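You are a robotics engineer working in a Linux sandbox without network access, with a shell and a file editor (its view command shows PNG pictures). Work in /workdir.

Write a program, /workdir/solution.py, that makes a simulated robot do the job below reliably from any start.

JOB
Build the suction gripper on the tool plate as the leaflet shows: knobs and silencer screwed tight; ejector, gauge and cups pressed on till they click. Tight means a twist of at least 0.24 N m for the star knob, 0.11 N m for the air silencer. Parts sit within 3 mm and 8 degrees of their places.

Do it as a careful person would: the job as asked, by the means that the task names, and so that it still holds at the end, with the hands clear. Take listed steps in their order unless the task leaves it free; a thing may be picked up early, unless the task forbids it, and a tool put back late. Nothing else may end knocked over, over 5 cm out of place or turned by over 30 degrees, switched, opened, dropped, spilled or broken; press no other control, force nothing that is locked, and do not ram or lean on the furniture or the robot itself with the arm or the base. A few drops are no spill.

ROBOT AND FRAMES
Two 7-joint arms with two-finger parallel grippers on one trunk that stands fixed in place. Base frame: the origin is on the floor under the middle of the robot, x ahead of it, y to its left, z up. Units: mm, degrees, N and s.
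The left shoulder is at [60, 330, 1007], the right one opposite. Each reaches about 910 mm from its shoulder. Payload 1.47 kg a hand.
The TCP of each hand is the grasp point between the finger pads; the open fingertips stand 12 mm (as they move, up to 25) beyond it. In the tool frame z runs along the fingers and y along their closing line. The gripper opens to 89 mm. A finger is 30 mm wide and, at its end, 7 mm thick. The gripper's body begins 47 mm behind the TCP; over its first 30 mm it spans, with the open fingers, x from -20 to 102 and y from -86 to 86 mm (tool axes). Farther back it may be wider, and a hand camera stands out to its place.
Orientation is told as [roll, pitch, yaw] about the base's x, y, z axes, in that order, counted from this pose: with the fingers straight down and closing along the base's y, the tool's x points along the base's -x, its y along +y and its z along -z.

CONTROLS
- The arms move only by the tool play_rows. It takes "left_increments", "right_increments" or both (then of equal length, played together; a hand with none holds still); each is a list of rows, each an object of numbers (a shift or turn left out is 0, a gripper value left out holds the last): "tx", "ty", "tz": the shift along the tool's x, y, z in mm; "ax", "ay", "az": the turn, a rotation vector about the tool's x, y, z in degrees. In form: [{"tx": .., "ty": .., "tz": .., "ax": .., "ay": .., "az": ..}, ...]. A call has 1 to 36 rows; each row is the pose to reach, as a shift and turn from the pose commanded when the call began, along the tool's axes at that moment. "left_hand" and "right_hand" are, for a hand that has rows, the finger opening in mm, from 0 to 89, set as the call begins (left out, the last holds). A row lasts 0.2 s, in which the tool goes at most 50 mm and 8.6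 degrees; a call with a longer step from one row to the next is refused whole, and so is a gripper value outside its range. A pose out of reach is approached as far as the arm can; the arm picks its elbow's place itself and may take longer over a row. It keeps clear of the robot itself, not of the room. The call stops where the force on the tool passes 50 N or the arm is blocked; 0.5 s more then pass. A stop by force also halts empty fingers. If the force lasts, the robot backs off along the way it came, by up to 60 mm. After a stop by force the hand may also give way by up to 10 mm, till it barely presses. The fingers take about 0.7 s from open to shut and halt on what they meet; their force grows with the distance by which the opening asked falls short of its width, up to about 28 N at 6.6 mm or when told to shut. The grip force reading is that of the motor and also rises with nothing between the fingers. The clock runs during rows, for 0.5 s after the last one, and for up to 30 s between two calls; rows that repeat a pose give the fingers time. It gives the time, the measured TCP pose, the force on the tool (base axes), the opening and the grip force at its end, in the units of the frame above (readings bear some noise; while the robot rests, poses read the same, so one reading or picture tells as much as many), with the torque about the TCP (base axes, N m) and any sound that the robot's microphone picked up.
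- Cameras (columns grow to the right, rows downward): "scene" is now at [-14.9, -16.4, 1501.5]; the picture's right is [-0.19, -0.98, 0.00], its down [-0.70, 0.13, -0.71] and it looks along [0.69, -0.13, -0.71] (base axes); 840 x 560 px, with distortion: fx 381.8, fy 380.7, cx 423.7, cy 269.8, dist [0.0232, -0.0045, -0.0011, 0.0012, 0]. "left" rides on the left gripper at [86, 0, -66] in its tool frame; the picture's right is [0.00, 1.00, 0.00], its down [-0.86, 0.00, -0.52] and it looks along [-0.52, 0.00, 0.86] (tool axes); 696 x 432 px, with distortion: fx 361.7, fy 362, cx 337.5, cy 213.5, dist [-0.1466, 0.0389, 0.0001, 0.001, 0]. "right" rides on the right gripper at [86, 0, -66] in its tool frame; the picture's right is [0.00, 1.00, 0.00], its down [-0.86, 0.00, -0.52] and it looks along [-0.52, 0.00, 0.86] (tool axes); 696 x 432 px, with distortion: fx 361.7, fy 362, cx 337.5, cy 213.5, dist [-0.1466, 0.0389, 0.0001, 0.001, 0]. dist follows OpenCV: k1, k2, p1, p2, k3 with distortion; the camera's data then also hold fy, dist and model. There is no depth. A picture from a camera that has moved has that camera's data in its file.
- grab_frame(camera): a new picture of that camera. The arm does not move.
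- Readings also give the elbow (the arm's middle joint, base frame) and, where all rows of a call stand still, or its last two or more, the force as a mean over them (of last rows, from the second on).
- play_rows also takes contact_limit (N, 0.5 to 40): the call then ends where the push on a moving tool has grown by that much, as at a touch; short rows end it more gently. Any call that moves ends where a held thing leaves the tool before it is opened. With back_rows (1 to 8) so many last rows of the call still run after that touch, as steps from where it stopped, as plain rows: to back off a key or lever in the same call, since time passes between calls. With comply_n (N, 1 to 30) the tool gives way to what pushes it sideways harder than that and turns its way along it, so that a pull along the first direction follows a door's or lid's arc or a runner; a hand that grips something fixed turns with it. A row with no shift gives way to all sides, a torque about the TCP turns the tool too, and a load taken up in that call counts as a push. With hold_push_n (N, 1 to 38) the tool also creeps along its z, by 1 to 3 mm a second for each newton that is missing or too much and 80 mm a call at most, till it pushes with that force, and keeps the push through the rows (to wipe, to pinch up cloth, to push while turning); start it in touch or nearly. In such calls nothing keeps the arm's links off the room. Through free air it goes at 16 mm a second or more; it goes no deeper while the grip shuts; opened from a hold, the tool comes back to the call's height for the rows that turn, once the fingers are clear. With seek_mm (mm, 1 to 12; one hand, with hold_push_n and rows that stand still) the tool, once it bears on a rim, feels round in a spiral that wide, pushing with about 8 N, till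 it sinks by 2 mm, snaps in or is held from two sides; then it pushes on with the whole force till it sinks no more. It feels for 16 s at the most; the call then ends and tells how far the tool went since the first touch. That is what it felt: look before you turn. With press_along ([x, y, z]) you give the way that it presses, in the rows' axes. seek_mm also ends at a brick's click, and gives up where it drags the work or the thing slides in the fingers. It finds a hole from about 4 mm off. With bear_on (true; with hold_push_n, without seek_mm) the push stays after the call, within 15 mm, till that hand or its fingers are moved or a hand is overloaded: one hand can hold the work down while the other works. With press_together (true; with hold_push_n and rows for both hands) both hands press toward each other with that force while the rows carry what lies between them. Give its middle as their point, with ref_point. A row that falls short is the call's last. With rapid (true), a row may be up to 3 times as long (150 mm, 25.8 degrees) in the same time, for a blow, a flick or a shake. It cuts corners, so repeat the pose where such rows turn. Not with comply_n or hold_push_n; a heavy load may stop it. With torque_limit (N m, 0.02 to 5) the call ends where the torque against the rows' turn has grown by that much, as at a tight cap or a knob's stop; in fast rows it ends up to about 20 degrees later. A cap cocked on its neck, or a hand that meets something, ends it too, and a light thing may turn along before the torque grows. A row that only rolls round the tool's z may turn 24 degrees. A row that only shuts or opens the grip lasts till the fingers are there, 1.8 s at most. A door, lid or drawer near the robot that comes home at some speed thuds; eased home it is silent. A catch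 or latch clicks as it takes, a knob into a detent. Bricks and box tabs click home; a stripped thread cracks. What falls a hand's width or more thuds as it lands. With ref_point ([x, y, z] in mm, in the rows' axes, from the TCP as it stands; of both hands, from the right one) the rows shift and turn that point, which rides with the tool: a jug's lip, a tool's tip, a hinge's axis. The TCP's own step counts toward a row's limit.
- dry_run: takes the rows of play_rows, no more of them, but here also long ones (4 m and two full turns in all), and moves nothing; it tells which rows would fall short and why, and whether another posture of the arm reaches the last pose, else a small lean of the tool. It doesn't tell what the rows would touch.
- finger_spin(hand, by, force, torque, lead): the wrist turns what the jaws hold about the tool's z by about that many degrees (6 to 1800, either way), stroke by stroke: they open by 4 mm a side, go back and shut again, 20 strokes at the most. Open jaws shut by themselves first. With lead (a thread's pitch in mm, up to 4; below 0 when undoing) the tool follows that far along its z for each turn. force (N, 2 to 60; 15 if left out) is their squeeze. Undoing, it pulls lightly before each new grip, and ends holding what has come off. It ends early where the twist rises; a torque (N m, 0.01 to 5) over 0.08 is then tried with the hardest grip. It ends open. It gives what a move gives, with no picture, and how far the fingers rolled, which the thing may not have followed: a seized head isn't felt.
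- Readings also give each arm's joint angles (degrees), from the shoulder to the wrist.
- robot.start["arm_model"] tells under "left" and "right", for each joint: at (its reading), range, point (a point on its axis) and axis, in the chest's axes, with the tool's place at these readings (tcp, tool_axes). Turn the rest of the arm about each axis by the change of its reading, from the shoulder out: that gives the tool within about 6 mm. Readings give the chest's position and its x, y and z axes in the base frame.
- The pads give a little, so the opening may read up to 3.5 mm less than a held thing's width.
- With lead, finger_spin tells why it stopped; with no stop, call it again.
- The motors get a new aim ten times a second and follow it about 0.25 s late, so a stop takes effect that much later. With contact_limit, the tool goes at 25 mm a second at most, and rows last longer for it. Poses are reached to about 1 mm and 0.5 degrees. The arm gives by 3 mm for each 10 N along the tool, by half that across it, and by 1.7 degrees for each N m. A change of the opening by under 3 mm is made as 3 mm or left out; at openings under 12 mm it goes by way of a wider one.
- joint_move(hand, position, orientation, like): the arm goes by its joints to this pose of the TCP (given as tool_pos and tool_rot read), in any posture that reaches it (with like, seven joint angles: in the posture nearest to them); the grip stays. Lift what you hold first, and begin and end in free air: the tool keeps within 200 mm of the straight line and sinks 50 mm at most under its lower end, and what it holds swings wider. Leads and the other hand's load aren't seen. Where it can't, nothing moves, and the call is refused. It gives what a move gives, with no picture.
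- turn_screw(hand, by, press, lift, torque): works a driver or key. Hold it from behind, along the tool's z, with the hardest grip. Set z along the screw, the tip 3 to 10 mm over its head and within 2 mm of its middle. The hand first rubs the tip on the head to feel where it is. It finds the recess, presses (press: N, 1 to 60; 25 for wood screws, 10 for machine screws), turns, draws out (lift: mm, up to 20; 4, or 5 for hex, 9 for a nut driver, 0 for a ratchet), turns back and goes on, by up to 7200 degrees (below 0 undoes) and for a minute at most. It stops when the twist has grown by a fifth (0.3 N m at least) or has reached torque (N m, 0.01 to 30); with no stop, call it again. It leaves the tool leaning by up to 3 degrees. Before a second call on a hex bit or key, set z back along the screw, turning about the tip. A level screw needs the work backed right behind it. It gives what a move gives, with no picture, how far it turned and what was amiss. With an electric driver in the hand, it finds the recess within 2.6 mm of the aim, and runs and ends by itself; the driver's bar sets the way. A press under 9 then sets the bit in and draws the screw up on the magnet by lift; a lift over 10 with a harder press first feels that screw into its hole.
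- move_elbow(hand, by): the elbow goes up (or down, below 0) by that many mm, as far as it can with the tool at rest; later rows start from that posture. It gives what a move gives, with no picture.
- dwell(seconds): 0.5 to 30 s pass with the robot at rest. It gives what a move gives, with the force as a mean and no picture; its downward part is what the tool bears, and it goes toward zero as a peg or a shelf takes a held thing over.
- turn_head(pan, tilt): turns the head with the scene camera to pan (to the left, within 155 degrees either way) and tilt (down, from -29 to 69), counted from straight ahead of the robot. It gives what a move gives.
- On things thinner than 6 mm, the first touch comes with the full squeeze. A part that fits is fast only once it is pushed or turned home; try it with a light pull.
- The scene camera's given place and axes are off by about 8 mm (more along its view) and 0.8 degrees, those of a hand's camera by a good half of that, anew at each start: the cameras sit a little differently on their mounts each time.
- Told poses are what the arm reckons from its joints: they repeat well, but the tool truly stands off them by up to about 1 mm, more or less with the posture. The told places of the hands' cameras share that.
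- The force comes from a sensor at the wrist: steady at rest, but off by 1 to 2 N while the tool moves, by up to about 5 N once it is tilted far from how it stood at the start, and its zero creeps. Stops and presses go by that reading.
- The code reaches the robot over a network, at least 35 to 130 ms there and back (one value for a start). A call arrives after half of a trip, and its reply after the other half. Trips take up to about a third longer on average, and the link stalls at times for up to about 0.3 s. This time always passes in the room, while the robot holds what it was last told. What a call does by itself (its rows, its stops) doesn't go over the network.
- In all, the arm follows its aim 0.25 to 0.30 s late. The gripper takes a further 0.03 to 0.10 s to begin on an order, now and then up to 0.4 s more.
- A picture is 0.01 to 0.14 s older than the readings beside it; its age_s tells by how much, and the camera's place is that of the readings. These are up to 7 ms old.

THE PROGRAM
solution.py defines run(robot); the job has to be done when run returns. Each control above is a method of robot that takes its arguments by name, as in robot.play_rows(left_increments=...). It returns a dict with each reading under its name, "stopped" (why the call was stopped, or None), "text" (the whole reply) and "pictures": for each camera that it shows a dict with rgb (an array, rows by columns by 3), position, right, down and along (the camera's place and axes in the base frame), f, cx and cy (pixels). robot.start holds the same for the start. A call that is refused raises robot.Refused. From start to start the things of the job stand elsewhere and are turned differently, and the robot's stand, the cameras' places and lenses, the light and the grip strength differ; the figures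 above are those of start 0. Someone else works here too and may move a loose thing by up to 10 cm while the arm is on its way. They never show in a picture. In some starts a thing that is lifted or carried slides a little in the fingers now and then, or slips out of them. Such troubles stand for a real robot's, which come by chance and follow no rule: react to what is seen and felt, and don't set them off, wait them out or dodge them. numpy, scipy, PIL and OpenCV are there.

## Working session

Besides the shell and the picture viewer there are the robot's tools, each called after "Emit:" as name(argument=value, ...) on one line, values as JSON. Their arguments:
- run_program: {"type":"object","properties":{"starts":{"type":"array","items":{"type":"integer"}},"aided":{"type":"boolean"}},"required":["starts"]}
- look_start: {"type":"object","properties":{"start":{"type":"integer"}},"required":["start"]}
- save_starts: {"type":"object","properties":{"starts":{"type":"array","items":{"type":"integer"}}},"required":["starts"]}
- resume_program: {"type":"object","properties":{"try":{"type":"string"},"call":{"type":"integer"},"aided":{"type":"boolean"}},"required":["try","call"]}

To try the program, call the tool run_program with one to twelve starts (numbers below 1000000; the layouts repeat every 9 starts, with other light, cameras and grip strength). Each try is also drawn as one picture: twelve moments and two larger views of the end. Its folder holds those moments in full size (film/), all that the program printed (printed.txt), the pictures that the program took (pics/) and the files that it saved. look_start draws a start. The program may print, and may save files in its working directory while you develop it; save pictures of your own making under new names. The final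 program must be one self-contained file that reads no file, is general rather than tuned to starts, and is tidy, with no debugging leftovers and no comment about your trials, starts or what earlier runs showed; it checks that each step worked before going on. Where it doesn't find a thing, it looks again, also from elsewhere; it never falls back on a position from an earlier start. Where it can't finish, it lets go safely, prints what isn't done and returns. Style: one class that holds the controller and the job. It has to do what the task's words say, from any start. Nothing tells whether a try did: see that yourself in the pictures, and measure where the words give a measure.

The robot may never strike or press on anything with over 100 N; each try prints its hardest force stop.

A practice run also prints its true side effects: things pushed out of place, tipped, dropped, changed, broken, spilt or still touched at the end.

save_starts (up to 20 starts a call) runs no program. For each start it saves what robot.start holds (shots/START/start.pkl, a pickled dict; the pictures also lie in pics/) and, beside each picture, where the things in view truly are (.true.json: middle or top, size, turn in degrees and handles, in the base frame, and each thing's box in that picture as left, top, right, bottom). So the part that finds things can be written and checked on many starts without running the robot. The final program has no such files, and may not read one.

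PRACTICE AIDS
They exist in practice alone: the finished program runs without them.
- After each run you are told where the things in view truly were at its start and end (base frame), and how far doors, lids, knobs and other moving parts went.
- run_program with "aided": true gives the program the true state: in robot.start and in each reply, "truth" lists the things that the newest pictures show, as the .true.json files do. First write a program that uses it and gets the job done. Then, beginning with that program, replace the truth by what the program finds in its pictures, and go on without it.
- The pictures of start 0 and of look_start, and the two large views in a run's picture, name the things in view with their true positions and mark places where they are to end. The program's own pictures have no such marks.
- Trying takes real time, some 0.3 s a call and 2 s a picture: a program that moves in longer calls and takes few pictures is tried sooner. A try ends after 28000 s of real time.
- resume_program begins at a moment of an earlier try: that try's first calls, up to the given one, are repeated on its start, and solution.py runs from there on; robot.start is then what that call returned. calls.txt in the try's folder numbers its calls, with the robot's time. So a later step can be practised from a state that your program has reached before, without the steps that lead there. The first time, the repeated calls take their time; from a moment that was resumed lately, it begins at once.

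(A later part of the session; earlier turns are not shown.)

View /workdir/pics/m.png

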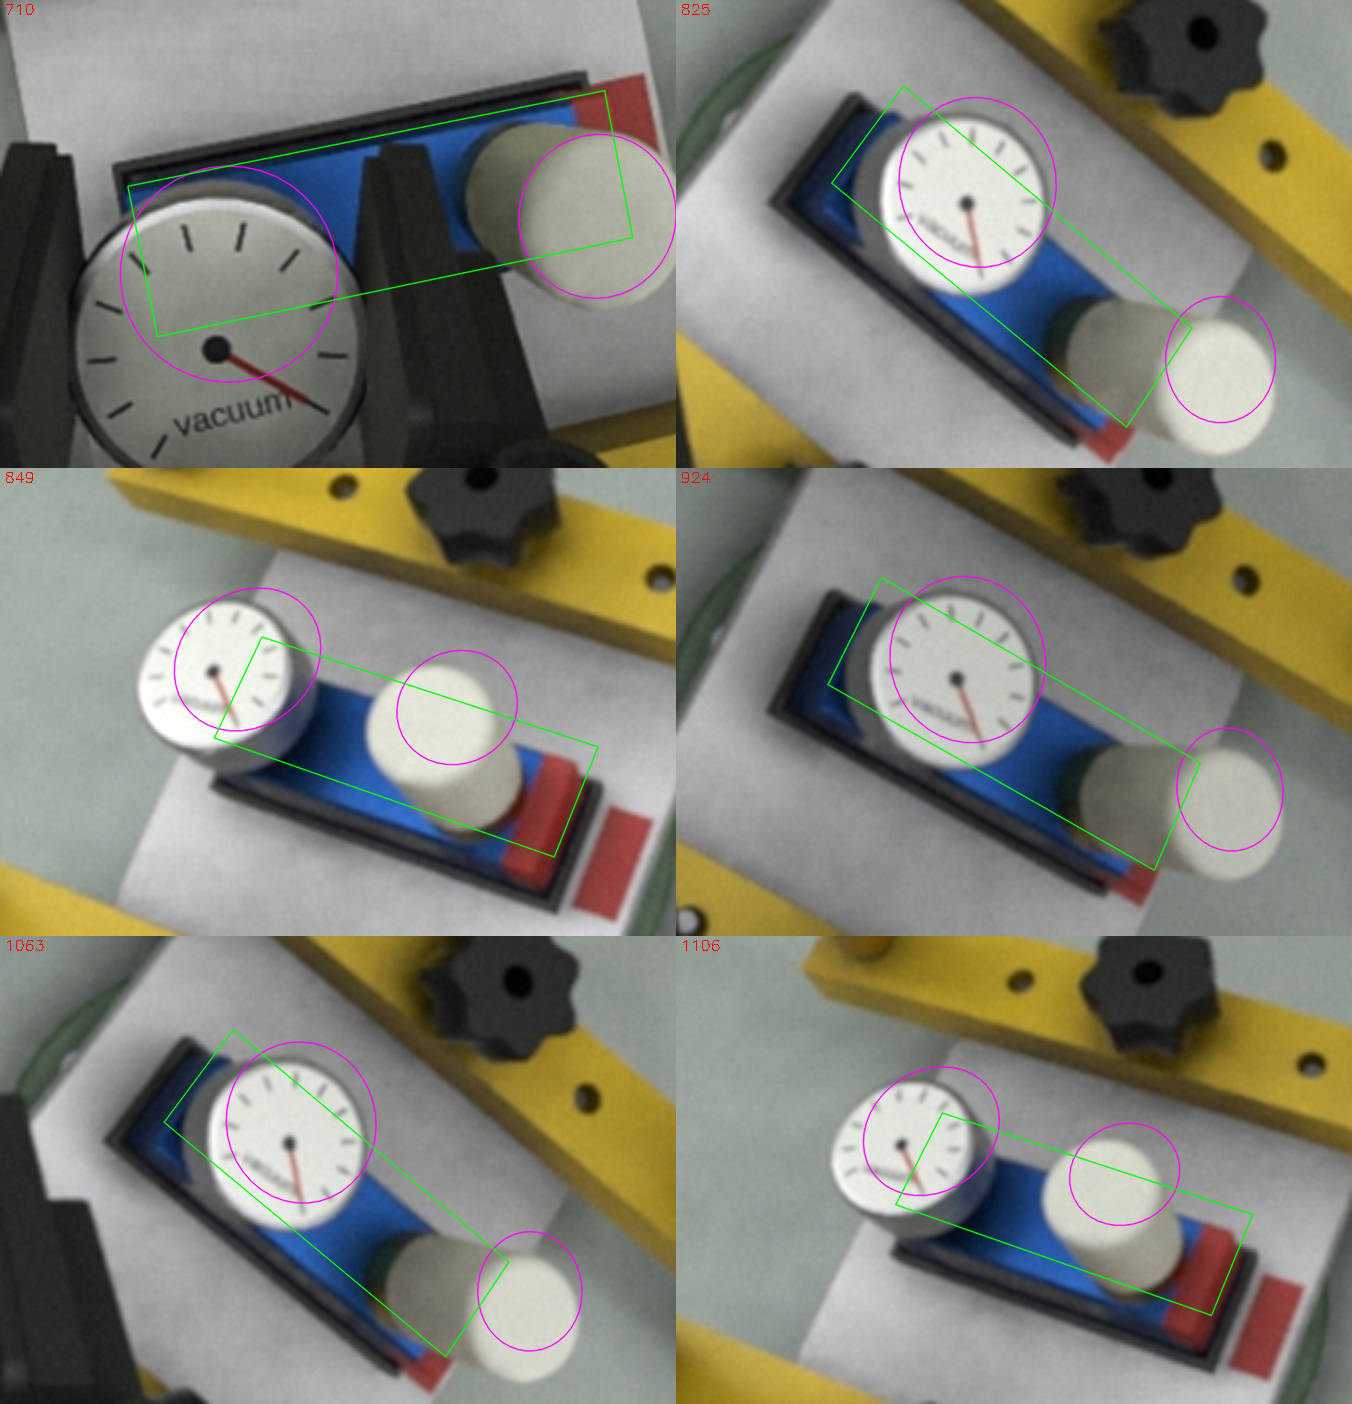

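Emit:
run_program(starts=[179,180,181,182,183,184,185,186,187,188,189,190])

```text
start 179: the program ran to its end; ended at 1570 s after 914 calls; force stops 0; side effects: none; picture: runs/063_start179/film.png
truly, at the start (base frame, mm): cup arm middle [686.0, 136.0, 778.0], turned 16.0 degrees; guide bush middle [543.0, -136.0, 748.0], turned 80.0 degrees; coil spring middle [643.0, -145.0, 753.0], turned 80.0 degrees; guide bush middle [558.0, -273.0, 748.0], turned 108.0 degrees; coil spring middle [522.0, -223.0, 753.0], turned 57.0 degrees; cup arm middle [701.0, 243.0, 778.0], turned 2.0 degrees; guide bush middle [520.0, -269.0, 748.0], turned 82.0 degrees; coil spring middle [648.0, -326.0, 753.0], turned 86.0 degrees; guide bush middle [686.0, -364.0, 748.0], turned 101.0 degrees; coil spring middle [564.0, -337.0, 753.0], turned 75.0 degrees; star knob middle [525.0, 259.0, 751.0], turned 69.0 degrees; suction cup middle [744.0, -144.0, 760.0], turned 82.0 degrees; suction cup middle [584.0, -196.0, 760.0], turned 78.0 degrees; star knob middle [580.0, 396.0, 751.0], turned 84.0 degrees; suction cup middle [690.0, -251.0, 760.0], turned 108.0 degrees; suction cup middle [785.0, -309.0, 760.0], turned 56.0 degrees
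truly, at the end (base frame, mm): cup arm middle [780.0, -20.0, 823.0], turned -90.0 degrees; guide bush middle [780.0, 77.0, 814.0], turned 90.0 degrees; coil spring middle [641.0, -117.0, 835.0], turned 31.0 degrees; guide bush middle [781.0, -117.0, 814.0], turned 119.0 degrees; coil spring middle [641.0, 78.0, 835.0], turned 77.0 degrees; cup arm middle [640.0, -20.0, 823.0], turned -90.0 degrees; guide bush middle [640.0, 77.0, 814.0], turned 112.0 degrees; coil spring middle [780.0, 78.0, 835.0], turned 116.0 degrees; guide bush middle [641.0, -117.0, 814.0], turned 141.0 degrees; coil spring middle [781.0, -116.0, 835.0], turned 95.0 degrees; star knob middle [640.0, -20.0, 812.0], turned 51.0 degrees; suction cup middle [640.0, 77.0, 868.0], turned 122.0 degrees; suction cup middle [640.0, -117.0, 868.0], turned 89.0 degrees; star knob middle [780.0, -20.0, 812.0], turned 52.0 degrees; suction cup middle [781.0, -117.0, 868.0], turned 119.0 degrees; suction cup middle [779.0, 77.0, 868.0], turned 86.0 degrees
The suction gripper is built.

start 180: the program ran to its end; ended at 1635 s after 951 calls; force stops 0; side effects: none; picture: runs/063_start180/film.png
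truly, at the start (base frame, mm): cup arm middle [673.0, 124.0, 778.0], turned 30.0 degrees; guide bush middle [611.0, -167.0, 748.0], turned 86.0 degrees; coil spring middle [611.0, -103.0, 753.0], turned 106.0 degrees; guide bush middle [550.0, -178.0, 748.0], turned 103.0 degrees; coil spring middle [530.0, -226.0, 753.0], turned 95.0 degrees; cup arm middle [750.0, 246.0, 778.0], turned -3.0 degrees; guide bush middle [530.0, -300.0, 748.0], turned 67.0 degrees; coil spring middle [656.0, -265.0, 753.0], turned 64.0 degrees; guide bush middle [550.0, -356.0, 748.0], turned 119.0 degrees; coil spring middle [749.0, -297.0, 753.0], turned 80.0 degrees; star knob middle [532.0, 306.0, 751.0], turned 61.0 degrees; suction cup middle [739.0, -249.0, 760.0], turned 88.0 degrees; suction cup middle [587.0, -254.0, 760.0], turned 85.0 degrees; star knob middle [544.0, 389.0, 751.0], turned 120.0 degrees; suction cup middle [700.0, -155.0, 760.0], turned 114.0 degrees; suction cup middle [719.0, -365.0, 760.0], turned 117.0 degrees
truly, at the end (base frame, mm): cup arm middle [780.0, -19.0, 823.0], turned -90.0 degrees; guide bush middle [640.0, -117.0, 814.0], turned 57.0 degrees; coil spring middle [640.0, 78.0, 835.0], turned 116.0 degrees; guide bush middle [641.0, 77.0, 814.0], turned 148.0 degrees; coil spring middle [781.0, 78.0, 835.0], turned 125.0 degrees; cup arm middle [640.0, -20.0, 823.0], turned -90.0 degrees; guide bush middle [780.0, -117.0, 814.0], turned 88.0 degrees; coil spring middle [780.0, -117.0, 835.0], turned 85.0 degrees; guide bush middle [781.0, 78.0, 814.0], turned 149.0 degrees; coil spring middle [640.0, -116.0, 835.0], turned 10.0 degrees; star knob middle [640.0, -20.0, 812.0], turned 23.0 degrees; suction cup middle [640.0, 77.0,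 868.0], turned 119.0 degrees; suction cup middle [780.0, 78.0, 868.0], turned 106.0 degrees; star knob middle [780.0, -20.0, 812.0], turned 77.0 degrees; suction cup middle [640.0, -117.0, 868.0], turned 63.0 degrees; suction cup middle [780.0, -116.0, 868.0], turned 137.0 degrees
The suction gripper is built.

start 181: the program ran to its end; ended at 1538 s after 910 calls; force stops 0; side effects: none; picture: runs/063_start181/film.png
truly, at the start (base frame, mm): cup arm middle [674.0, 128.0, 778.0], turned -29.0 degrees; guide bush middle [638.0, -148.0, 748.0], turned 60.0 degrees; coil spring middle [638.0, -204.0, 753.0], turned 57.0 degrees; guide bush middle [525.0, -154.0, 748.0], turned 55.0 degrees; coil spring middle [629.0, -289.0, 753.0], turned 124.0 degrees; cup arm middle [791.0, 247.0, 778.0], turned -3.0 degrees; guide bush middle [555.0, -216.0, 748.0], turned 66.0 degrees; coil spring middle [582.0, -286.0, 753.0], turned 59.0 degrees; guide bush middle [673.0, -405.0, 748.0], turned 111.0 degrees; coil spring middle [649.0, -334.0, 753.0], turned 53.0 degrees; star knob middle [578.0, 243.0, 751.0], turned 89.0 degrees; suction cup middle [717.0, -162.0, 760.0], turned 63.0 degrees; suction cup middle [735.0, -250.0, 760.0], turned 101.0 degrees; star knob middle [568.0, 319.0, 751.0], turned 109.0 degrees; suction cup middle [800.0, -220.0, 760.0], turned 90.0 degrees; suction cup middle [734.0, -355.0, 760.0], turned 100.0 degrees
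truly, at the end (base frame, mm): cup arm middle [780.0, -20.0, 823.0], turned -90.0 degrees; guide bush middle [641.0, -117.0, 814.0], turned -9.0 degrees; coil spring middle [780.0, 77.0, 835.0], turned 77.0 degrees; guide bush middle [779.0, 77.0, 814.0], turned 66.0 degrees; coil spring middle [781.0, -117.0, 835.0], turned 134.0 degrees; cup arm middle [640.0, -20.0, 823.0], turned -90.0 degrees; guide bush middle [781.0, -117.0, 814.0], turned 77.0 degrees; coil spring middle [640.0, -117.0, 835.0], turned 69.0 degrees; guide bush middle [640.0, 77.0, 814.0], turned 162.0 degrees; coil spring middle [640.0, 77.0, 835.0], turned 83.0 degrees; star knob middle [780.0, -20.0, 812.0], turned 79.0 degrees; suction cup middle [640.0, -117.0, 868.0], turned 23.0 degrees; suction cup middle [640.0, 77.0, 868.0], turned 132.0 degrees; star knob middle [640.0, -20.0, 812.0], turned 76.0 degrees; suction cup middle [779.0, 77.0, 868.0], turned 110.0 degrees; suction cup middle [781.0, -117.0, 868.0], turned 120.0 degrees
The suction gripper is built.

start 182: the program ran to its end; ended at 1491 s after 906 calls; force stops 0; side effects: none; picture: runs/063_start182/film.png
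truly, at the start (base frame, mm): cup arm middle [671.0, 156.0, 778.0], turned 14.0 degrees; guide bush middle [527.0, -222.0, 748.0], turned 58.0 degrees; coil spring middle [693.0, -228.0, 753.0], turned 82.0 degrees; guide bush middle [694.0, -169.0, 748.0], turned 74.0 degrees; coil spring middle [623.0, -261.0, 753.0], turned 111.0 degrees; cup arm middle [666.0, 237.0, 778.0], turned 2.0 degrees; guide bush middle [571.0, -281.0, 748.0], turned 111.0 degrees; coil spring middle [522.0, -304.0, 753.0], turned 69.0 degrees; guide bush middle [578.0, -388.0, 748.0], turned 58.0 degrees; coil spring middle [753.0, -376.0, 753.0], turned 102.0 degrees; star knob middle [626.0, 320.0, 751.0], turned 74.0 degrees; suction cup middle [591.0, -127.0, 760.0], turned 127.0 degrees; suction cup middle [730.0, -290.0, 760.0], turned 100.0 degrees; star knob middle [542.0, 355.0, 751.0], turned 79.0 degrees; suction cup middle [780.0, -210.0, 760.0], turned 112.0 degrees; suction cup middle [824.0, -325.0, 760.0], turned 72.0 degrees
truly, at the end (base frame, mm): cup arm middle [780.0, -20.0, 823.0], turned -90.0 degrees; guide bush middle [781.0, -117.0, 814.0], turned 57.0 degrees; coil spring middle [780.0, 78.0, 835.0], turned 103.0 degrees; guide bush middle [641.0, -117.0, 814.0], turned 35.0 degrees; coil spring middle [640.0, 78.0, 835.0], turned 121.0 degrees; cup arm middle [640.0, -20.0, 823.0], turned -90.0 degrees; guide bush middle [640.0, 77.0, 814.0], turned 131.0 degrees; coil spring middle [780.0, -116.0, 835.0], turned 89.0 degrees; guide bush middle [780.0, 78.0, 814.0], turned 99.0 degrees; coil spring middle [641.0, -116.0, 835.0], turned 122.0 degrees; star knob middle [640.0, -20.0, 812.0], turned 47.0 degrees; suction cup middle [640.0, 77.0, 868.0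], turned 147.0 degrees; suction cup middle [780.0, -117.0, 868.0], turned 120.0 degrees; star knob middle [780.0, -20.0, 812.0], turned 52.0 degrees; suction cup middle [641.0, -117.0, 868.0], turned 73.0 degrees; suction cup middle [780.0, 77.0, 868.0], turned 103.0 degrees
The suction gripper is built.

start 183: the program ran to its end; ended at 1605 s after 962 calls; force stops 0; side effects: none; picture: runs/063_start183/film.png
truly, at the start (base frame, mm): cup arm middle [702.0, 125.0, 778.0], turned 12.0 degrees; guide bush middle [535.0, -188.0, 748.0], turned 98.0 degrees; coil spring middle [676.0, -184.0, 753.0], turned 75.0 degrees; guide bush middle [588.0, -189.0, 748.0], turned 64.0 degrees; coil spring middle [532.0, -236.0, 753.0], turned 113.0 degrees; cup arm middle [736.0, 249.0, 778.0], turned 9.0 degrees; guide bush middle [513.0, -282.0, 748.0], turned 71.0 degrees; coil spring middle [564.0, -301.0, 753.0], turned 117.0 degrees; guide bush middle [678.0, -453.0, 748.0], turned 68.0 degrees; coil spring middle [519.0, -382.0, 753.0], turned 54.0 degrees; star knob middle [544.0, 235.0, 751.0], turned 56.0 degrees; suction cup middle [735.0, -236.0, 760.0], turned 92.0 degrees; suction cup middle [704.0, -334.0, 760.0], turned 87.0 degrees; star knob middle [564.0, 421.0, 751.0], turned 114.0 degrees; suction cup middle [738.0, -155.0, 760.0], turned 64.0 degrees; suction cup middle [787.0, -345.0, 760.0], turned 97.0 degrees
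truly, at the end (base frame, mm): cup arm middle [780.0, -20.0, 823.0], turned -90.0 degrees; guide bush middle [640.0, -117.0, 814.0], turned 108.0 degrees; coil spring middle [640.0, -116.0, 835.0], turned 55.0 degrees; guide bush middle [640.0, 77.0, 814.0], turned 94.0 degrees; coil spring middle [779.0, 77.0, 835.0], turned 133.0 degrees; cup arm middle [640.0, -20.0, 823.0], turned -90.0 degrees; guide bush middle [780.0, -117.0, 814.0], turned 81.0 degrees; coil spring middle [780.0, -117.0, 835.0], turned 138.0 degrees; guide bush middle [780.0, 77.0, 814.0], turned 107.0 degrees; coil spring middle [640.0, 77.0, 835.0], turned 95.0 degrees; star knob middle [640.0, -20.0, 812.0], turned 46.0 degrees; suction cup middle [640.0, -117.0, 868.0], turned 101.0 degrees; suction cup middle [780.0, 77.0, 868.0], turned 117.0 degrees; star knob middle [780.0, -20.0, 812.0], turned 77.0 degrees; suction cup middle [640.0, 77.0, 868.0], turned 123.0 degrees; suction cup middle [780.0, -117.0, 868.0], turned 118.0 degrees
The suction gripper is built.

start 184: the program ran to its end; ended at 1627 s after 947 calls; force stops 0; side effects: none; picture: runs/063_start184/film.png
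truly, at the start (base frame, mm): cup arm middle [732.0, 144.0, 778.0], turned -4.0 degrees; guide bush middle [625.0, -95.0, 748.0], turned 120.0 degrees; coil spring middle [621.0, -211.0, 753.0], turned 121.0 degrees; guide bush middle [593.0, -146.0, 748.0], turned 100.0 degrees; coil spring middle [555.0, -143.0, 753.0], turned 67.0 degrees; cup arm middle [828.0, 246.0, 778.0], turned 5.0 degrees; guide bush middle [512.0, -328.0, 748.0], turned 95.0 degrees; coil spring middle [648.0, -318.0, 753.0], turned 74.0 degrees; guide bush middle [597.0, -285.0, 748.0], turned 106.0 degrees; coil spring middle [599.0, -352.0, 753.0], turned 65.0 degrees; star knob middle [594.0, 269.0, 751.0], turned 121.0 degrees; suction cup middle [698.0, -154.0, 760.0], turned 94.0 degrees; suction cup middle [697.0, -255.0, 760.0], turned 80.0 degrees; star knob middle [521.0, 332.0, 751.0], turned 87.0 degrees; suction cup middle [786.0, -200.0, 760.0], turned 91.0 degrees; suction cup middle [740.0, -358.0, 760.0], turned 77.0 degrees
truly, at the end (base frame, mm): cup arm middle [780.0, -19.0, 823.0], turned -90.0 degrees; guide bush middle [781.0, -117.0, 814.0], turned 82.0 degrees; coil spring middle [641.0, -116.0, 835.0], turned 141.0 degrees; guide bush middle [641.0, -117.0, 814.0], turned 121.0 degrees; coil spring middle [779.0, 78.0, 835.0], turned 77.0 degrees; cup arm middle [640.0, -20.0, 823.0], turned -90.0 degrees; guide bush middle [779.0, 78.0, 814.0], turned 125.0 degrees; coil spring middle [781.0, -116.0, 835.0], turned 95.0 degrees; guide bush middle [640.0, 78.0, 814.0], turned 136.0 degrees; coil spring middle [640.0, 78.0, 835.0], turned 95.0 degrees; star knob middle [780.0, -20.0, 812.0], turned 113.0 degrees; suction cup middle [639.0, 77.0, 868.0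], turned 124.0 degrees; suction cup middle [781.0, -116.0, 868.0], turned 91.0 degrees; star knob middle [640.0, -20.0, 812.0], turned 46.0 degrees; suction cup middle [641.0, -117.0, 868.0], turned 52.0 degrees; suction cup middle [779.0, 78.0, 868.0], turned 108.0 degrees
The suction gripper is built.

start 185: the program ran to its end; ended at 1655 s after 959 calls; force stops 0; side effects: none; picture: runs/063_start185/film.png
truly, at the start (base frame, mm): cup arm middle [674.0, 141.0, 778.0], turned 17.0 degrees; guide bush middle [585.0, -191.0, 748.0], turned 103.0 degrees; coil spring middle [563.0, -114.0, 753.0], turned 82.0 degrees; guide bush middle [573.0, -273.0, 748.0], turned 56.0 degrees; coil spring middle [743.0, -263.0, 753.0], turned 54.0 degrees; cup arm middle [681.0, 245.0, 778.0], turned -4.0 degrees; guide bush middle [530.0, -284.0, 748.0], turned 58.0 degrees; coil spring middle [629.0, -267.0, 753.0], turned 100.0 degrees; guide bush middle [571.0, -378.0, 748.0], turned 96.0 degrees; coil spring middle [631.0, -429.0, 753.0], turned 93.0 degrees; star knob middle [544.0, 335.0, 751.0], turned 95.0 degrees; suction cup middle [712.0, -161.0, 760.0], turned 108.0 degrees; suction cup middle [690.0, -347.0, 760.0], turned 93.0 degrees; star knob middle [576.0, 396.0, 751.0], turned 74.0 degrees; suction cup middle [817.0, -121.0, 760.0], turned 107.0 degrees; suction cup middle [765.0, -359.0, 760.0], turned 61.0 degrees
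truly, at the end (base frame, mm): cup arm middle [780.0, -20.0, 823.0], turned -90.0 degrees; guide bush middle [639.0, 78.0, 814.0], turned 133.0 degrees; coil spring middle [780.0, -117.0, 835.0], turned 81.0 degrees; guide bush middle [781.0, 77.0, 814.0], turned 75.0 degrees; coil spring middle [640.0, -116.0, 835.0], turned 64.0 degrees; cup arm middle [640.0, -20.0, 823.0], turned -90.0 degrees; guide bush middle [780.0, -117.0, 814.0], turned 67.0 degrees; coil spring middle [640.0, 78.0, 835.0], turned 120.0 degrees; guide bush middle [641.0, -116.0, 814.0], turned 118.0 degrees; coil spring middle [780.0, 77.0, 835.0], turned 133.0 degrees; star knob middle [780.0, -20.0, 812.0], turned 78.0 degrees; suction cup middle [640.0, -117.0, 868.0], turned 69.0 degrees; suction cup middle [780.0, 77.0, 868.0], turned 123.0 degrees; star knob middle [640.0, -20.0, 812.0], turned 46.0 degrees; suction cup middle [780.0, -117.0, 868.0], turned 97.0 degrees; suction cup middle [639.0, 77.0, 868.0], turned 101.0 degrees
Trouble: a part slipped out of the fingers.
Trouble: a part slipped out of the fingers.
The suction gripper is built.

start 186: the program ran to its end; ended at 1616 s after 966 calls; force stops 0; side effects: none; picture: runs/063_start186/film.png
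truly, at the start (base frame, mm): cup arm middle [638.0, 132.0, 778.0], turned -10.0 degrees; guide bush middle [599.0, -76.0, 748.0], turned 63.0 degrees; coil spring middle [531.0, -65.0, 753.0], turned 50.0 degrees; guide bush middle [653.0, -142.0, 748.0], turned 79.0 degrees; coil spring middle [549.0, -166.0, 753.0], turned 88.0 degrees; cup arm middle [731.0, 219.0, 778.0], turned 1.0 degrees; guide bush middle [584.0, -204.0, 748.0], turned 116.0 degrees; coil spring middle [702.0, -203.0, 753.0], turned 84.0 degrees; guide bush middle [539.0, -372.0, 748.0], turned 72.0 degrees; coil spring middle [555.0, -278.0, 753.0], turned 118.0 degrees; star knob middle [533.0, 296.0, 751.0], turned 118.0 degrees; suction cup middle [715.0, -147.0, 760.0], turned 103.0 degrees; suction cup middle [701.0, -258.0, 760.0], turned 90.0 degrees; star knob middle [716.0, 285.0, 751.0], turned 77.0 degrees; suction cup middle [804.0, -239.0, 760.0], turned 107.0 degrees; suction cup middle [743.0, -343.0, 760.0], turned 70.0 degrees
truly, at the end (base frame, mm): cup arm middle [780.0, -20.0, 823.0], turned -90.0 degrees; guide bush middle [640.0, 77.0, 814.0], turned 103.0 degrees; coil spring middle [780.0, 78.0, 835.0], turned 40.0 degrees; guide bush middle [641.0, -117.0, 814.0], turned 9.0 degrees; coil spring middle [781.0, -116.0, 835.0], turned 88.0 degrees; cup arm middle [640.0, -20.0, 823.0], turned -90.0 degrees; guide bush middle [781.0, -116.0, 814.0], turned 106.0 degrees; coil spring middle [641.0, -116.0, 835.0], turned 115.0 degrees; guide bush middle [779.0, 78.0, 814.0], turned 103.0 degrees; coil spring middle [640.0, 78.0, 835.0], turned 137.0 degrees; star knob middle [640.0, -20.0, 812.0], turned 99.0 degrees; suction cup middle [640.0, -117.0, 868.0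], turned 169.0 degrees; suction cup middle [781.0, -117.0, 868.0], turned 100.0 degrees; star knob middle [780.0, -20.0, 812.0], turned 53.0 degrees; suction cup middle [779.0, 77.0, 868.0], turned 128.0 degrees; suction cup middle [640.0, 77.0, 868.0], turned 116.0 degrees
The suction gripper is built.

start 187: the program ran to its end; ended at 1585 s after 941 calls; force stops 0; side effects: none; picture: runs/063_start187/film.png
truly, at the start (base frame, mm): cup arm middle [719.0, 122.0, 778.0], turned 18.0 degrees; guide bush middle [638.0, -168.0, 748.0], turned 74.0 degrees; coil spring middle [725.0, -136.0, 753.0], turned 92.0 degrees; guide bush middle [570.0, -157.0, 748.0], turned 74.0 degrees; coil spring middle [602.0, -255.0, 753.0], turned 76.0 degrees; cup arm middle [696.0, 241.0, 778.0], turned 2.0 degrees; guide bush middle [525.0, -281.0, 748.0], turned 100.0 degrees; coil spring middle [575.0, -205.0, 753.0], turned 118.0 degrees; guide bush middle [561.0, -352.0, 748.0], turned 80.0 degrees; coil spring middle [568.0, -310.0, 753.0], turned 59.0 degrees; star knob middle [598.0, 329.0, 751.0], turned 74.0 degrees; suction cup middle [705.0, -203.0, 760.0], turned 91.0 degrees; suction cup middle [687.0, -273.0, 760.0], turned 80.0 degrees; star knob middle [584.0, 390.0, 751.0], turned 106.0 degrees; suction cup middle [773.0, -221.0, 760.0], turned 92.0 degrees; suction cup middle [701.0, -368.0, 760.0], turned 116.0 degrees
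truly, at the end (base frame, mm): cup arm middle [780.0, -20.0, 823.0], turned -90.0 degrees; guide bush middle [640.0, -117.0, 814.0], turned 41.0 degrees; coil spring middle [641.0, -117.0, 835.0], turned 52.0 degrees; guide bush middle [781.0, -117.0, 814.0], turned 74.0 degrees; coil spring middle [780.0, 77.0, 835.0], turned 96.0 degrees; cup arm middle [640.0, -20.0, 823.0], turned -90.0 degrees; guide bush middle [779.0, 77.0, 814.0], turned 120.0 degrees; coil spring middle [641.0, 77.0, 835.0], turned 128.0 degrees; guide bush middle [640.0, 77.0, 814.0], turned 111.0 degrees; coil spring middle [781.0, -117.0, 835.0], turned 69.0 degrees; star knob middle [640.0, -20.0, 812.0], turned 47.0 degrees; suction cup middle [640.0, -117.0, 868.0], turned 92.0 degrees; suction cup middle [640.0, 77.0, 868.0], turned 120.0 degrees; star knob middle [780.0, -20.0, 812.0], turned 78.0 degrees; suction cup middle [779.0, 77.0, 868.0], turned 111.0 degrees; suction cup middle [781.0, -117.0, 868.0], turned 137.0 degrees
The suction gripper is built.

start 188: the program ran to its end; ended at 1566 s after 917 calls; force stops 0; side effects: none; picture: runs/063_start188/film.png
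truly, at the start (base frame, mm): cup arm middle [686.0, 136.0, 778.0], turned 16.0 degrees; guide bush middle [543.0, -136.0, 748.0], turned 80.0 degrees; coil spring middle [643.0, -145.0, 753.0], turned 80.0 degrees; guide bush middle [558.0, -273.0, 748.0], turned 108.0 degrees; coil spring middle [522.0, -223.0, 753.0], turned 57.0 degrees; cup arm middle [701.0, 243.0, 778.0], turned 2.0 degrees; guide bush middle [520.0, -269.0, 748.0], turned 82.0 degrees; coil spring middle [648.0, -326.0, 753.0], turned 86.0 degrees; guide bush middle [686.0, -364.0, 748.0], turned 101.0 degrees; coil spring middle [564.0, -337.0, 753.0], turned 75.0 degrees; star knob middle [525.0, 259.0, 751.0], turned 69.0 degrees; suction cup middle [744.0, -144.0, 760.0], turned 82.0 degrees; suction cup middle [584.0, -196.0, 760.0], turned 78.0 degrees; star knob middle [580.0, 396.0, 751.0], turned 84.0 degrees; suction cup middle [690.0, -251.0, 760.0], turned 108.0 degrees; suction cup middle [785.0, -309.0, 760.0], turned 56.0 degrees
truly, at the end (base frame, mm): cup arm middle [780.0, -20.0, 823.0], turned -90.0 degrees; guide bush middle [780.0, 77.0, 814.0], turned 89.0 degrees; coil spring middle [640.0, -117.0, 835.0], turned 31.0 degrees; guide bush middle [780.0, -117.0, 814.0], turned 119.0 degrees; coil spring middle [640.0, 78.0, 835.0], turned 78.0 degrees; cup arm middle [640.0, -20.0, 823.0], turned -90.0 degrees; guide bush middle [640.0, 77.0, 814.0], turned 112.0 degrees; coil spring middle [780.0, 78.0, 835.0], turned 116.0 degrees; guide bush middle [641.0, -117.0, 814.0], turned 141.0 degrees; coil spring middle [780.0, -116.0, 835.0], turned 95.0 degrees; star knob middle [780.0, -20.0, 812.0], turned 54.0 degrees; suction cup middle [640.0, 77.0, 868.0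], turned 101.0 degrees; suction cup middle [640.0, -117.0, 868.0], turned 88.0 degrees; star knob middle [640.0, -20.0, 812.0], turned 47.0 degrees; suction cup middle [780.0, -117.0, 868.0], turned 119.0 degrees; suction cup middle [780.0, 77.0, 868.0], turned 86.0 degrees
The suction gripper is built.

start 189: the program ran to its end; ended at 1536 s after 900 calls; force stops 0; side effects: none; picture: runs/063_start189/film.png
truly, at the start (base frame, mm): cup arm middle [673.0, 124.0, 778.0], turned 30.0 degrees; guide bush middle [611.0, -167.0, 748.0], turned 86.0 degrees; coil spring middle [611.0, -103.0, 753.0], turned 106.0 degrees; guide bush middle [550.0, -178.0, 748.0], turned 103.0 degrees; coil spring middle [530.0, -226.0, 753.0], turned 95.0 degrees; cup arm middle [750.0, 246.0, 778.0], turned -3.0 degrees; guide bush middle [530.0, -300.0, 748.0], turned 67.0 degrees; coil spring middle [656.0, -265.0, 753.0], turned 64.0 degrees; guide bush middle [550.0, -356.0, 748.0], turned 119.0 degrees; coil spring middle [749.0, -297.0, 753.0], turned 80.0 degrees; star knob middle [532.0, 306.0, 751.0], turned 61.0 degrees; suction cup middle [739.0, -249.0, 760.0], turned 88.0 degrees; suction cup middle [587.0, -254.0, 760.0], turned 85.0 degrees; star knob middle [544.0, 389.0, 751.0], turned 120.0 degrees; suction cup middle [700.0, -155.0, 760.0], turned 114.0 degrees; suction cup middle [719.0, -365.0, 760.0], turned 117.0 degrees
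truly, at the end (base frame, mm): cup arm middle [780.0, -19.0, 823.0], turned -90.0 degrees; guide bush middle [641.0, -117.0, 814.0], turned 57.0 degrees; coil spring middle [640.0, 77.0, 835.0], turned 116.0 degrees; guide bush middle [640.0, 77.0, 814.0], turned 102.0 degrees; coil spring middle [781.0, 77.0, 835.0], turned 125.0 degrees; cup arm middle [640.0, -20.0, 823.0], turned -90.0 degrees; guide bush middle [780.0, -117.0, 814.0], turned 88.0 degrees; coil spring middle [780.0, -117.0, 835.0], turned 84.0 degrees; guide bush middle [780.0, 78.0, 814.0], turned 149.0 degrees; coil spring middle [641.0, -117.0, 835.0], turned 29.0 degrees; star knob middle [640.0, -20.0, 812.0], turned 20.0 degrees; suction cup middle [639.0, 77.0, 868.0], turned 119.0 degrees; suction cup middle [780.0, 78.0, 868.0], turned 106.0 degrees; star knob middle [780.0, -20.0, 812.0], turned 79.0 degrees; suction cup middle [641.0, -117.0, 868.0], turned 64.0 degrees; suction cup middle [780.0, -116.0, 868.0], turned 138.0 degrees
The suction gripper is built.

start 190: the program ran to its end; ended at 1522 s after 900 calls; force stops 0; side effects: none; picture: runs/063_start190/film.png
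truly, at the start (base frame, mm): cup arm middle [674.0, 128.0, 778.0], turned -29.0 degrees; guide bush middle [638.0, -148.0, 748.0], turned 60.0 degrees; coil spring middle [638.0, -204.0, 753.0], turned 57.0 degrees; guide bush middle [525.0, -154.0, 748.0], turned 55.0 degrees; coil spring middle [629.0, -289.0, 753.0], turned 124.0 degrees; cup arm middle [791.0, 247.0, 778.0], turned -3.0 degrees; guide bush middle [555.0, -216.0, 748.0], turned 66.0 degrees; coil spring middle [582.0, -286.0, 753.0], turned 59.0 degrees; guide bush middle [673.0, -405.0, 748.0], turned 111.0 degrees; coil spring middle [649.0, -334.0, 753.0], turned 53.0 degrees; star knob middle [578.0, 243.0, 751.0], turned 89.0 degrees; suction cup middle [717.0, -162.0, 760.0], turned 63.0 degrees; suction cup middle [735.0, -250.0, 760.0], turned 101.0 degrees; star knob middle [568.0, 319.0, 751.0], turned 109.0 degrees; suction cup middle [800.0, -220.0, 760.0], turned 90.0 degrees; suction cup middle [734.0, -355.0, 760.0], turned 100.0 degrees
truly, at the end (base frame, mm): cup arm middle [780.0, -20.0, 823.0], turned -90.0 degrees; guide bush middle [640.0, -117.0, 814.0], turned 0.0 degrees; coil spring middle [780.0, 78.0, 835.0], turned 67.0 degrees; guide bush middle [780.0, 77.0, 814.0], turned 65.0 degrees; coil spring middle [780.0, -117.0, 835.0], turned 145.0 degrees; cup arm middle [640.0, -20.0, 823.0], turned -90.0 degrees; guide bush middle [780.0, -117.0, 814.0], turned 77.0 degrees; coil spring middle [641.0, -117.0, 835.0], turned 79.0 degrees; guide bush middle [640.0, 77.0, 814.0], turned 161.0 degrees; coil spring middle [640.0, 78.0, 835.0], turned 82.0 degrees; star knob middle [780.0, -20.0, 812.0], turned 81.0 degrees; suction cup middle [640.0, -117.0, 868.0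], turned 23.0 degrees; suction cup middle [640.0, 77.0, 868.0], turned 132.0 degrees; star knob middle [640.0, -20.0, 812.0], turned 76.0 degrees; suction cup middle [780.0, 77.0, 868.0], turned 109.0 degrees; suction cup middle [780.0, -117.0, 868.0], turned 120.0 degrees
The suction gripper is built.
```

```bash
cd /workdir; cat > dev/gv3.py <<'EOF'
import sys,cv2,numpy as np,glob,json,os
ims=[]
for d in sorted(glob.glob(f'/workdir/runs/{sys.argv[1]}_start*')):
    fs=sorted(glob.glob(d+'/pics/*_right.json'),key=lambda f:int(os.path.basename(f).split('_')[0]))
    best=None
    for f in fs[-24:]:
        j=json.load(open(f)); R=np.array([j['right'],j['down'],j['along']]); P=np.array(j['position'])
        K=np.array([[j['f'],0,j['cx']],[0,j['fy'],j['cy']],[0,0,1]])
        pr=lambda X,P=P,R=R,K=K,j=j: cv2.projectPoints(((np.array(X,float)-P)@R.T).reshape(-1,1,3),np.zeros(3),np.zeros(3),K,np.array(j['dist'],float))[0][:,0]
        c=pr([[710,9,837],[710,-45,851],[710,-65,811]]); m=min(c[:,0].min(),696-c[:,0].max(),c[:,1].min(),300-c[:,1].max())
        if best is None or m>45 or m>best[0]: best=(m,f,pr)
    m,f,pr=best
    im=cv2.imread(f[:-5]+'.png'); c=pr([[710,-20,825]])[0]
    x0=int(np.clip(c[0]-115,0,696-230)); y0=int(np.clip(c[1]-80,0,432-160)); s=1.9
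    cr=cv2.resize(im[y0:y0+160,x0:x0+230],None,fx=s,fy=s,interpolation=cv2.INTER_CUBIC)
    a=np.linspace(0,2*np.pi,40)
    def dr(X,col):
        p=(pr(X)-[x0,y0]+.5)*s; cv2.polylines(cr,[np.round(p*8).astype(np.int32)],True,col,1,cv2.LINE_AA,3)
    dr(np.c_[710+16.8*np.cos(a),9+16.8*np.sin(a),837+0*a],(255,0,255))
    dr(np.c_[710+11.8*np.cos(a),-45+11.8*np.sin(a),850+0*a],(255,0,255))
    dr([[696,25,811],[724,25,811],[724,-65,811],[696,-65,811]],(0,255,0))
    cv2.putText(cr,d[-3:]+' '+os.path.basename(f)[:-5],(4,14),0,0.5,(0,0,255),1); ims.append(cr)
while len(ims)%3: ims.append(ims[0]*0)
cv2.imwrite('/workdir/pics/m.png',np.vstack([np.hstack(ims[i:i+3]) for i in range(0,len(ims),3)]))
EOF
python3 dev/gv3.py 063; for d in runs/063_*; do cmp $d/solution.py solution.py; done; grep -n "open(\|pickle\|imwrite\|truth\|import " solution.py; sed -n 1,22p solution.py; cat runs/062_start17[04]/printed.txt
```

```text
8:import re
9:from collections import Counter
10:from contextlib import suppress
11:from itertools import product
12:from types import SimpleNamespace
14:import cv2
15:import numpy as np
16:from scipy.ndimage import gaussian_filter, gaussian_filter1d, map_coordinates
17:from scipy.spatial import ConvexHull
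18:from scipy.spatial.transform import Rotation
"""Builds the suction gripper on the tool plate, step by step as its leaflet shows.

Both hands work leaning outward with their cameras on top: that gives the reach for the far
side of the plate, and the cameras then look almost straight down.  Things are found by colour
and measured by fitting the edges of a small solid model to the picture.
Units are mm, degrees, N and N m.  A pose is a pair (position, rotation matrix).
"""
import re
from collections import Counter
from contextlib import suppress
from itertools import product
from types import SimpleNamespace

import cv2
import numpy as np
from scipy.ndimage import gaussian_filter, gaussian_filter1d, map_coordinates
from scipy.spatial import ConvexHull
from scipy.spatial.transform import Rotation

UP = np.array([0.0, 0.0, 1.0])


Trouble: a part slipped out of the fingers.
Trouble: a part slipped out of the fingers.
The suction gripper is built.
Trouble: a part slipped out of the fingers.
Trouble: the cup has shifted in the fingers.
The suction gripper is built.
```

View /workdir/pics/m.png

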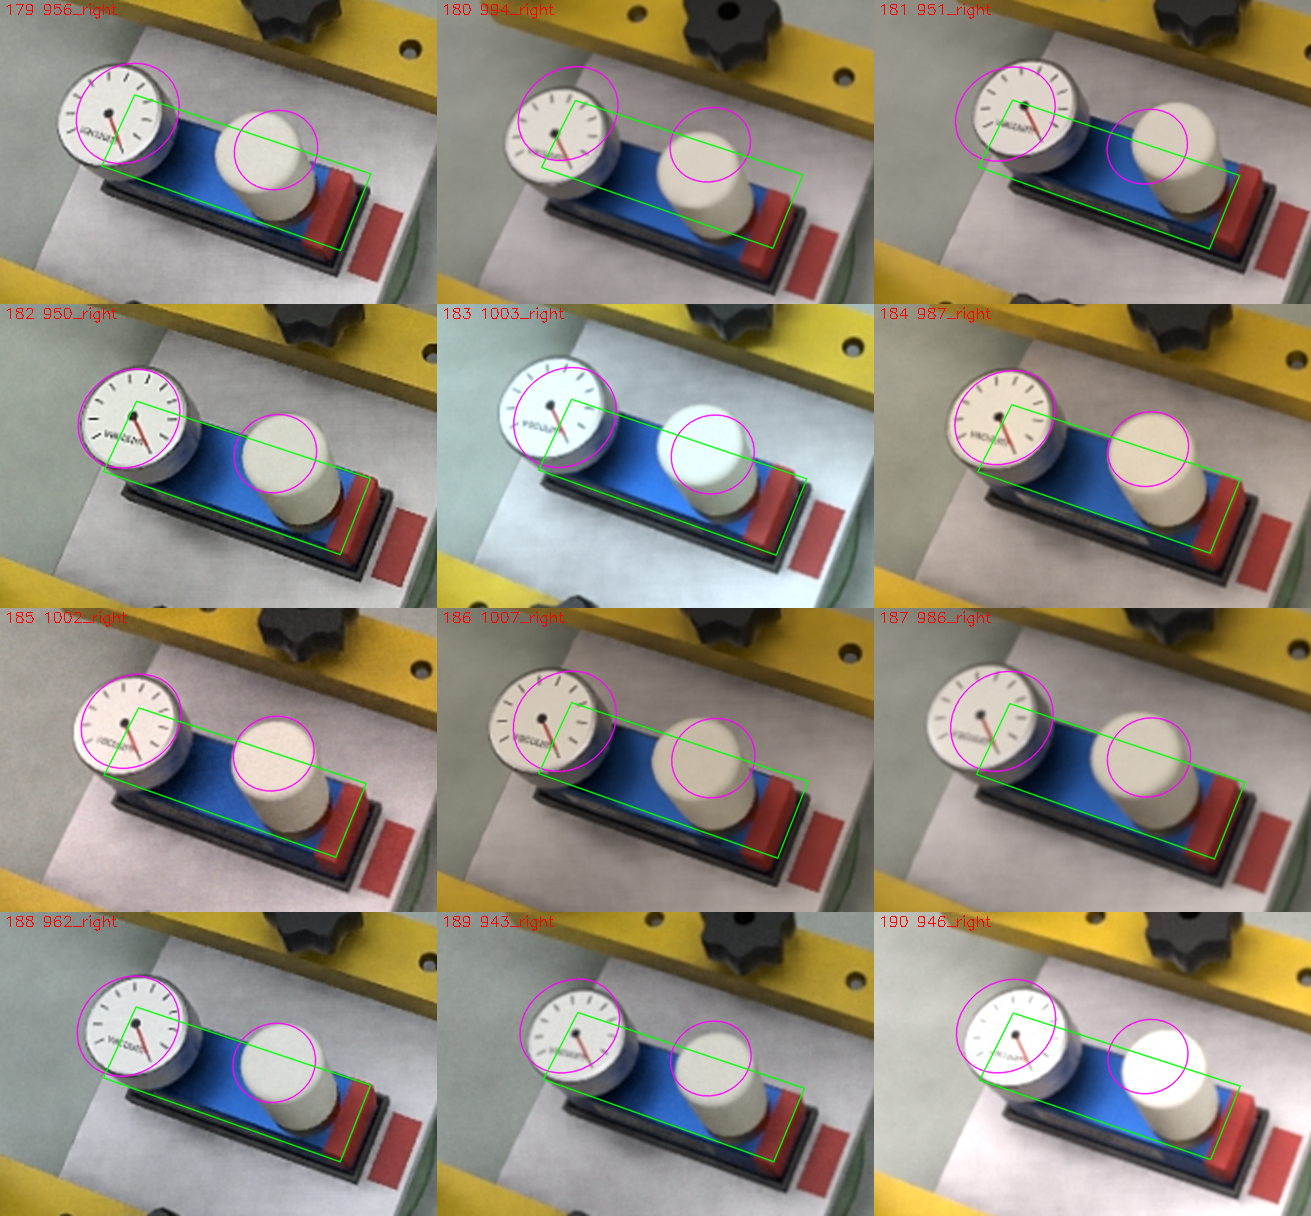

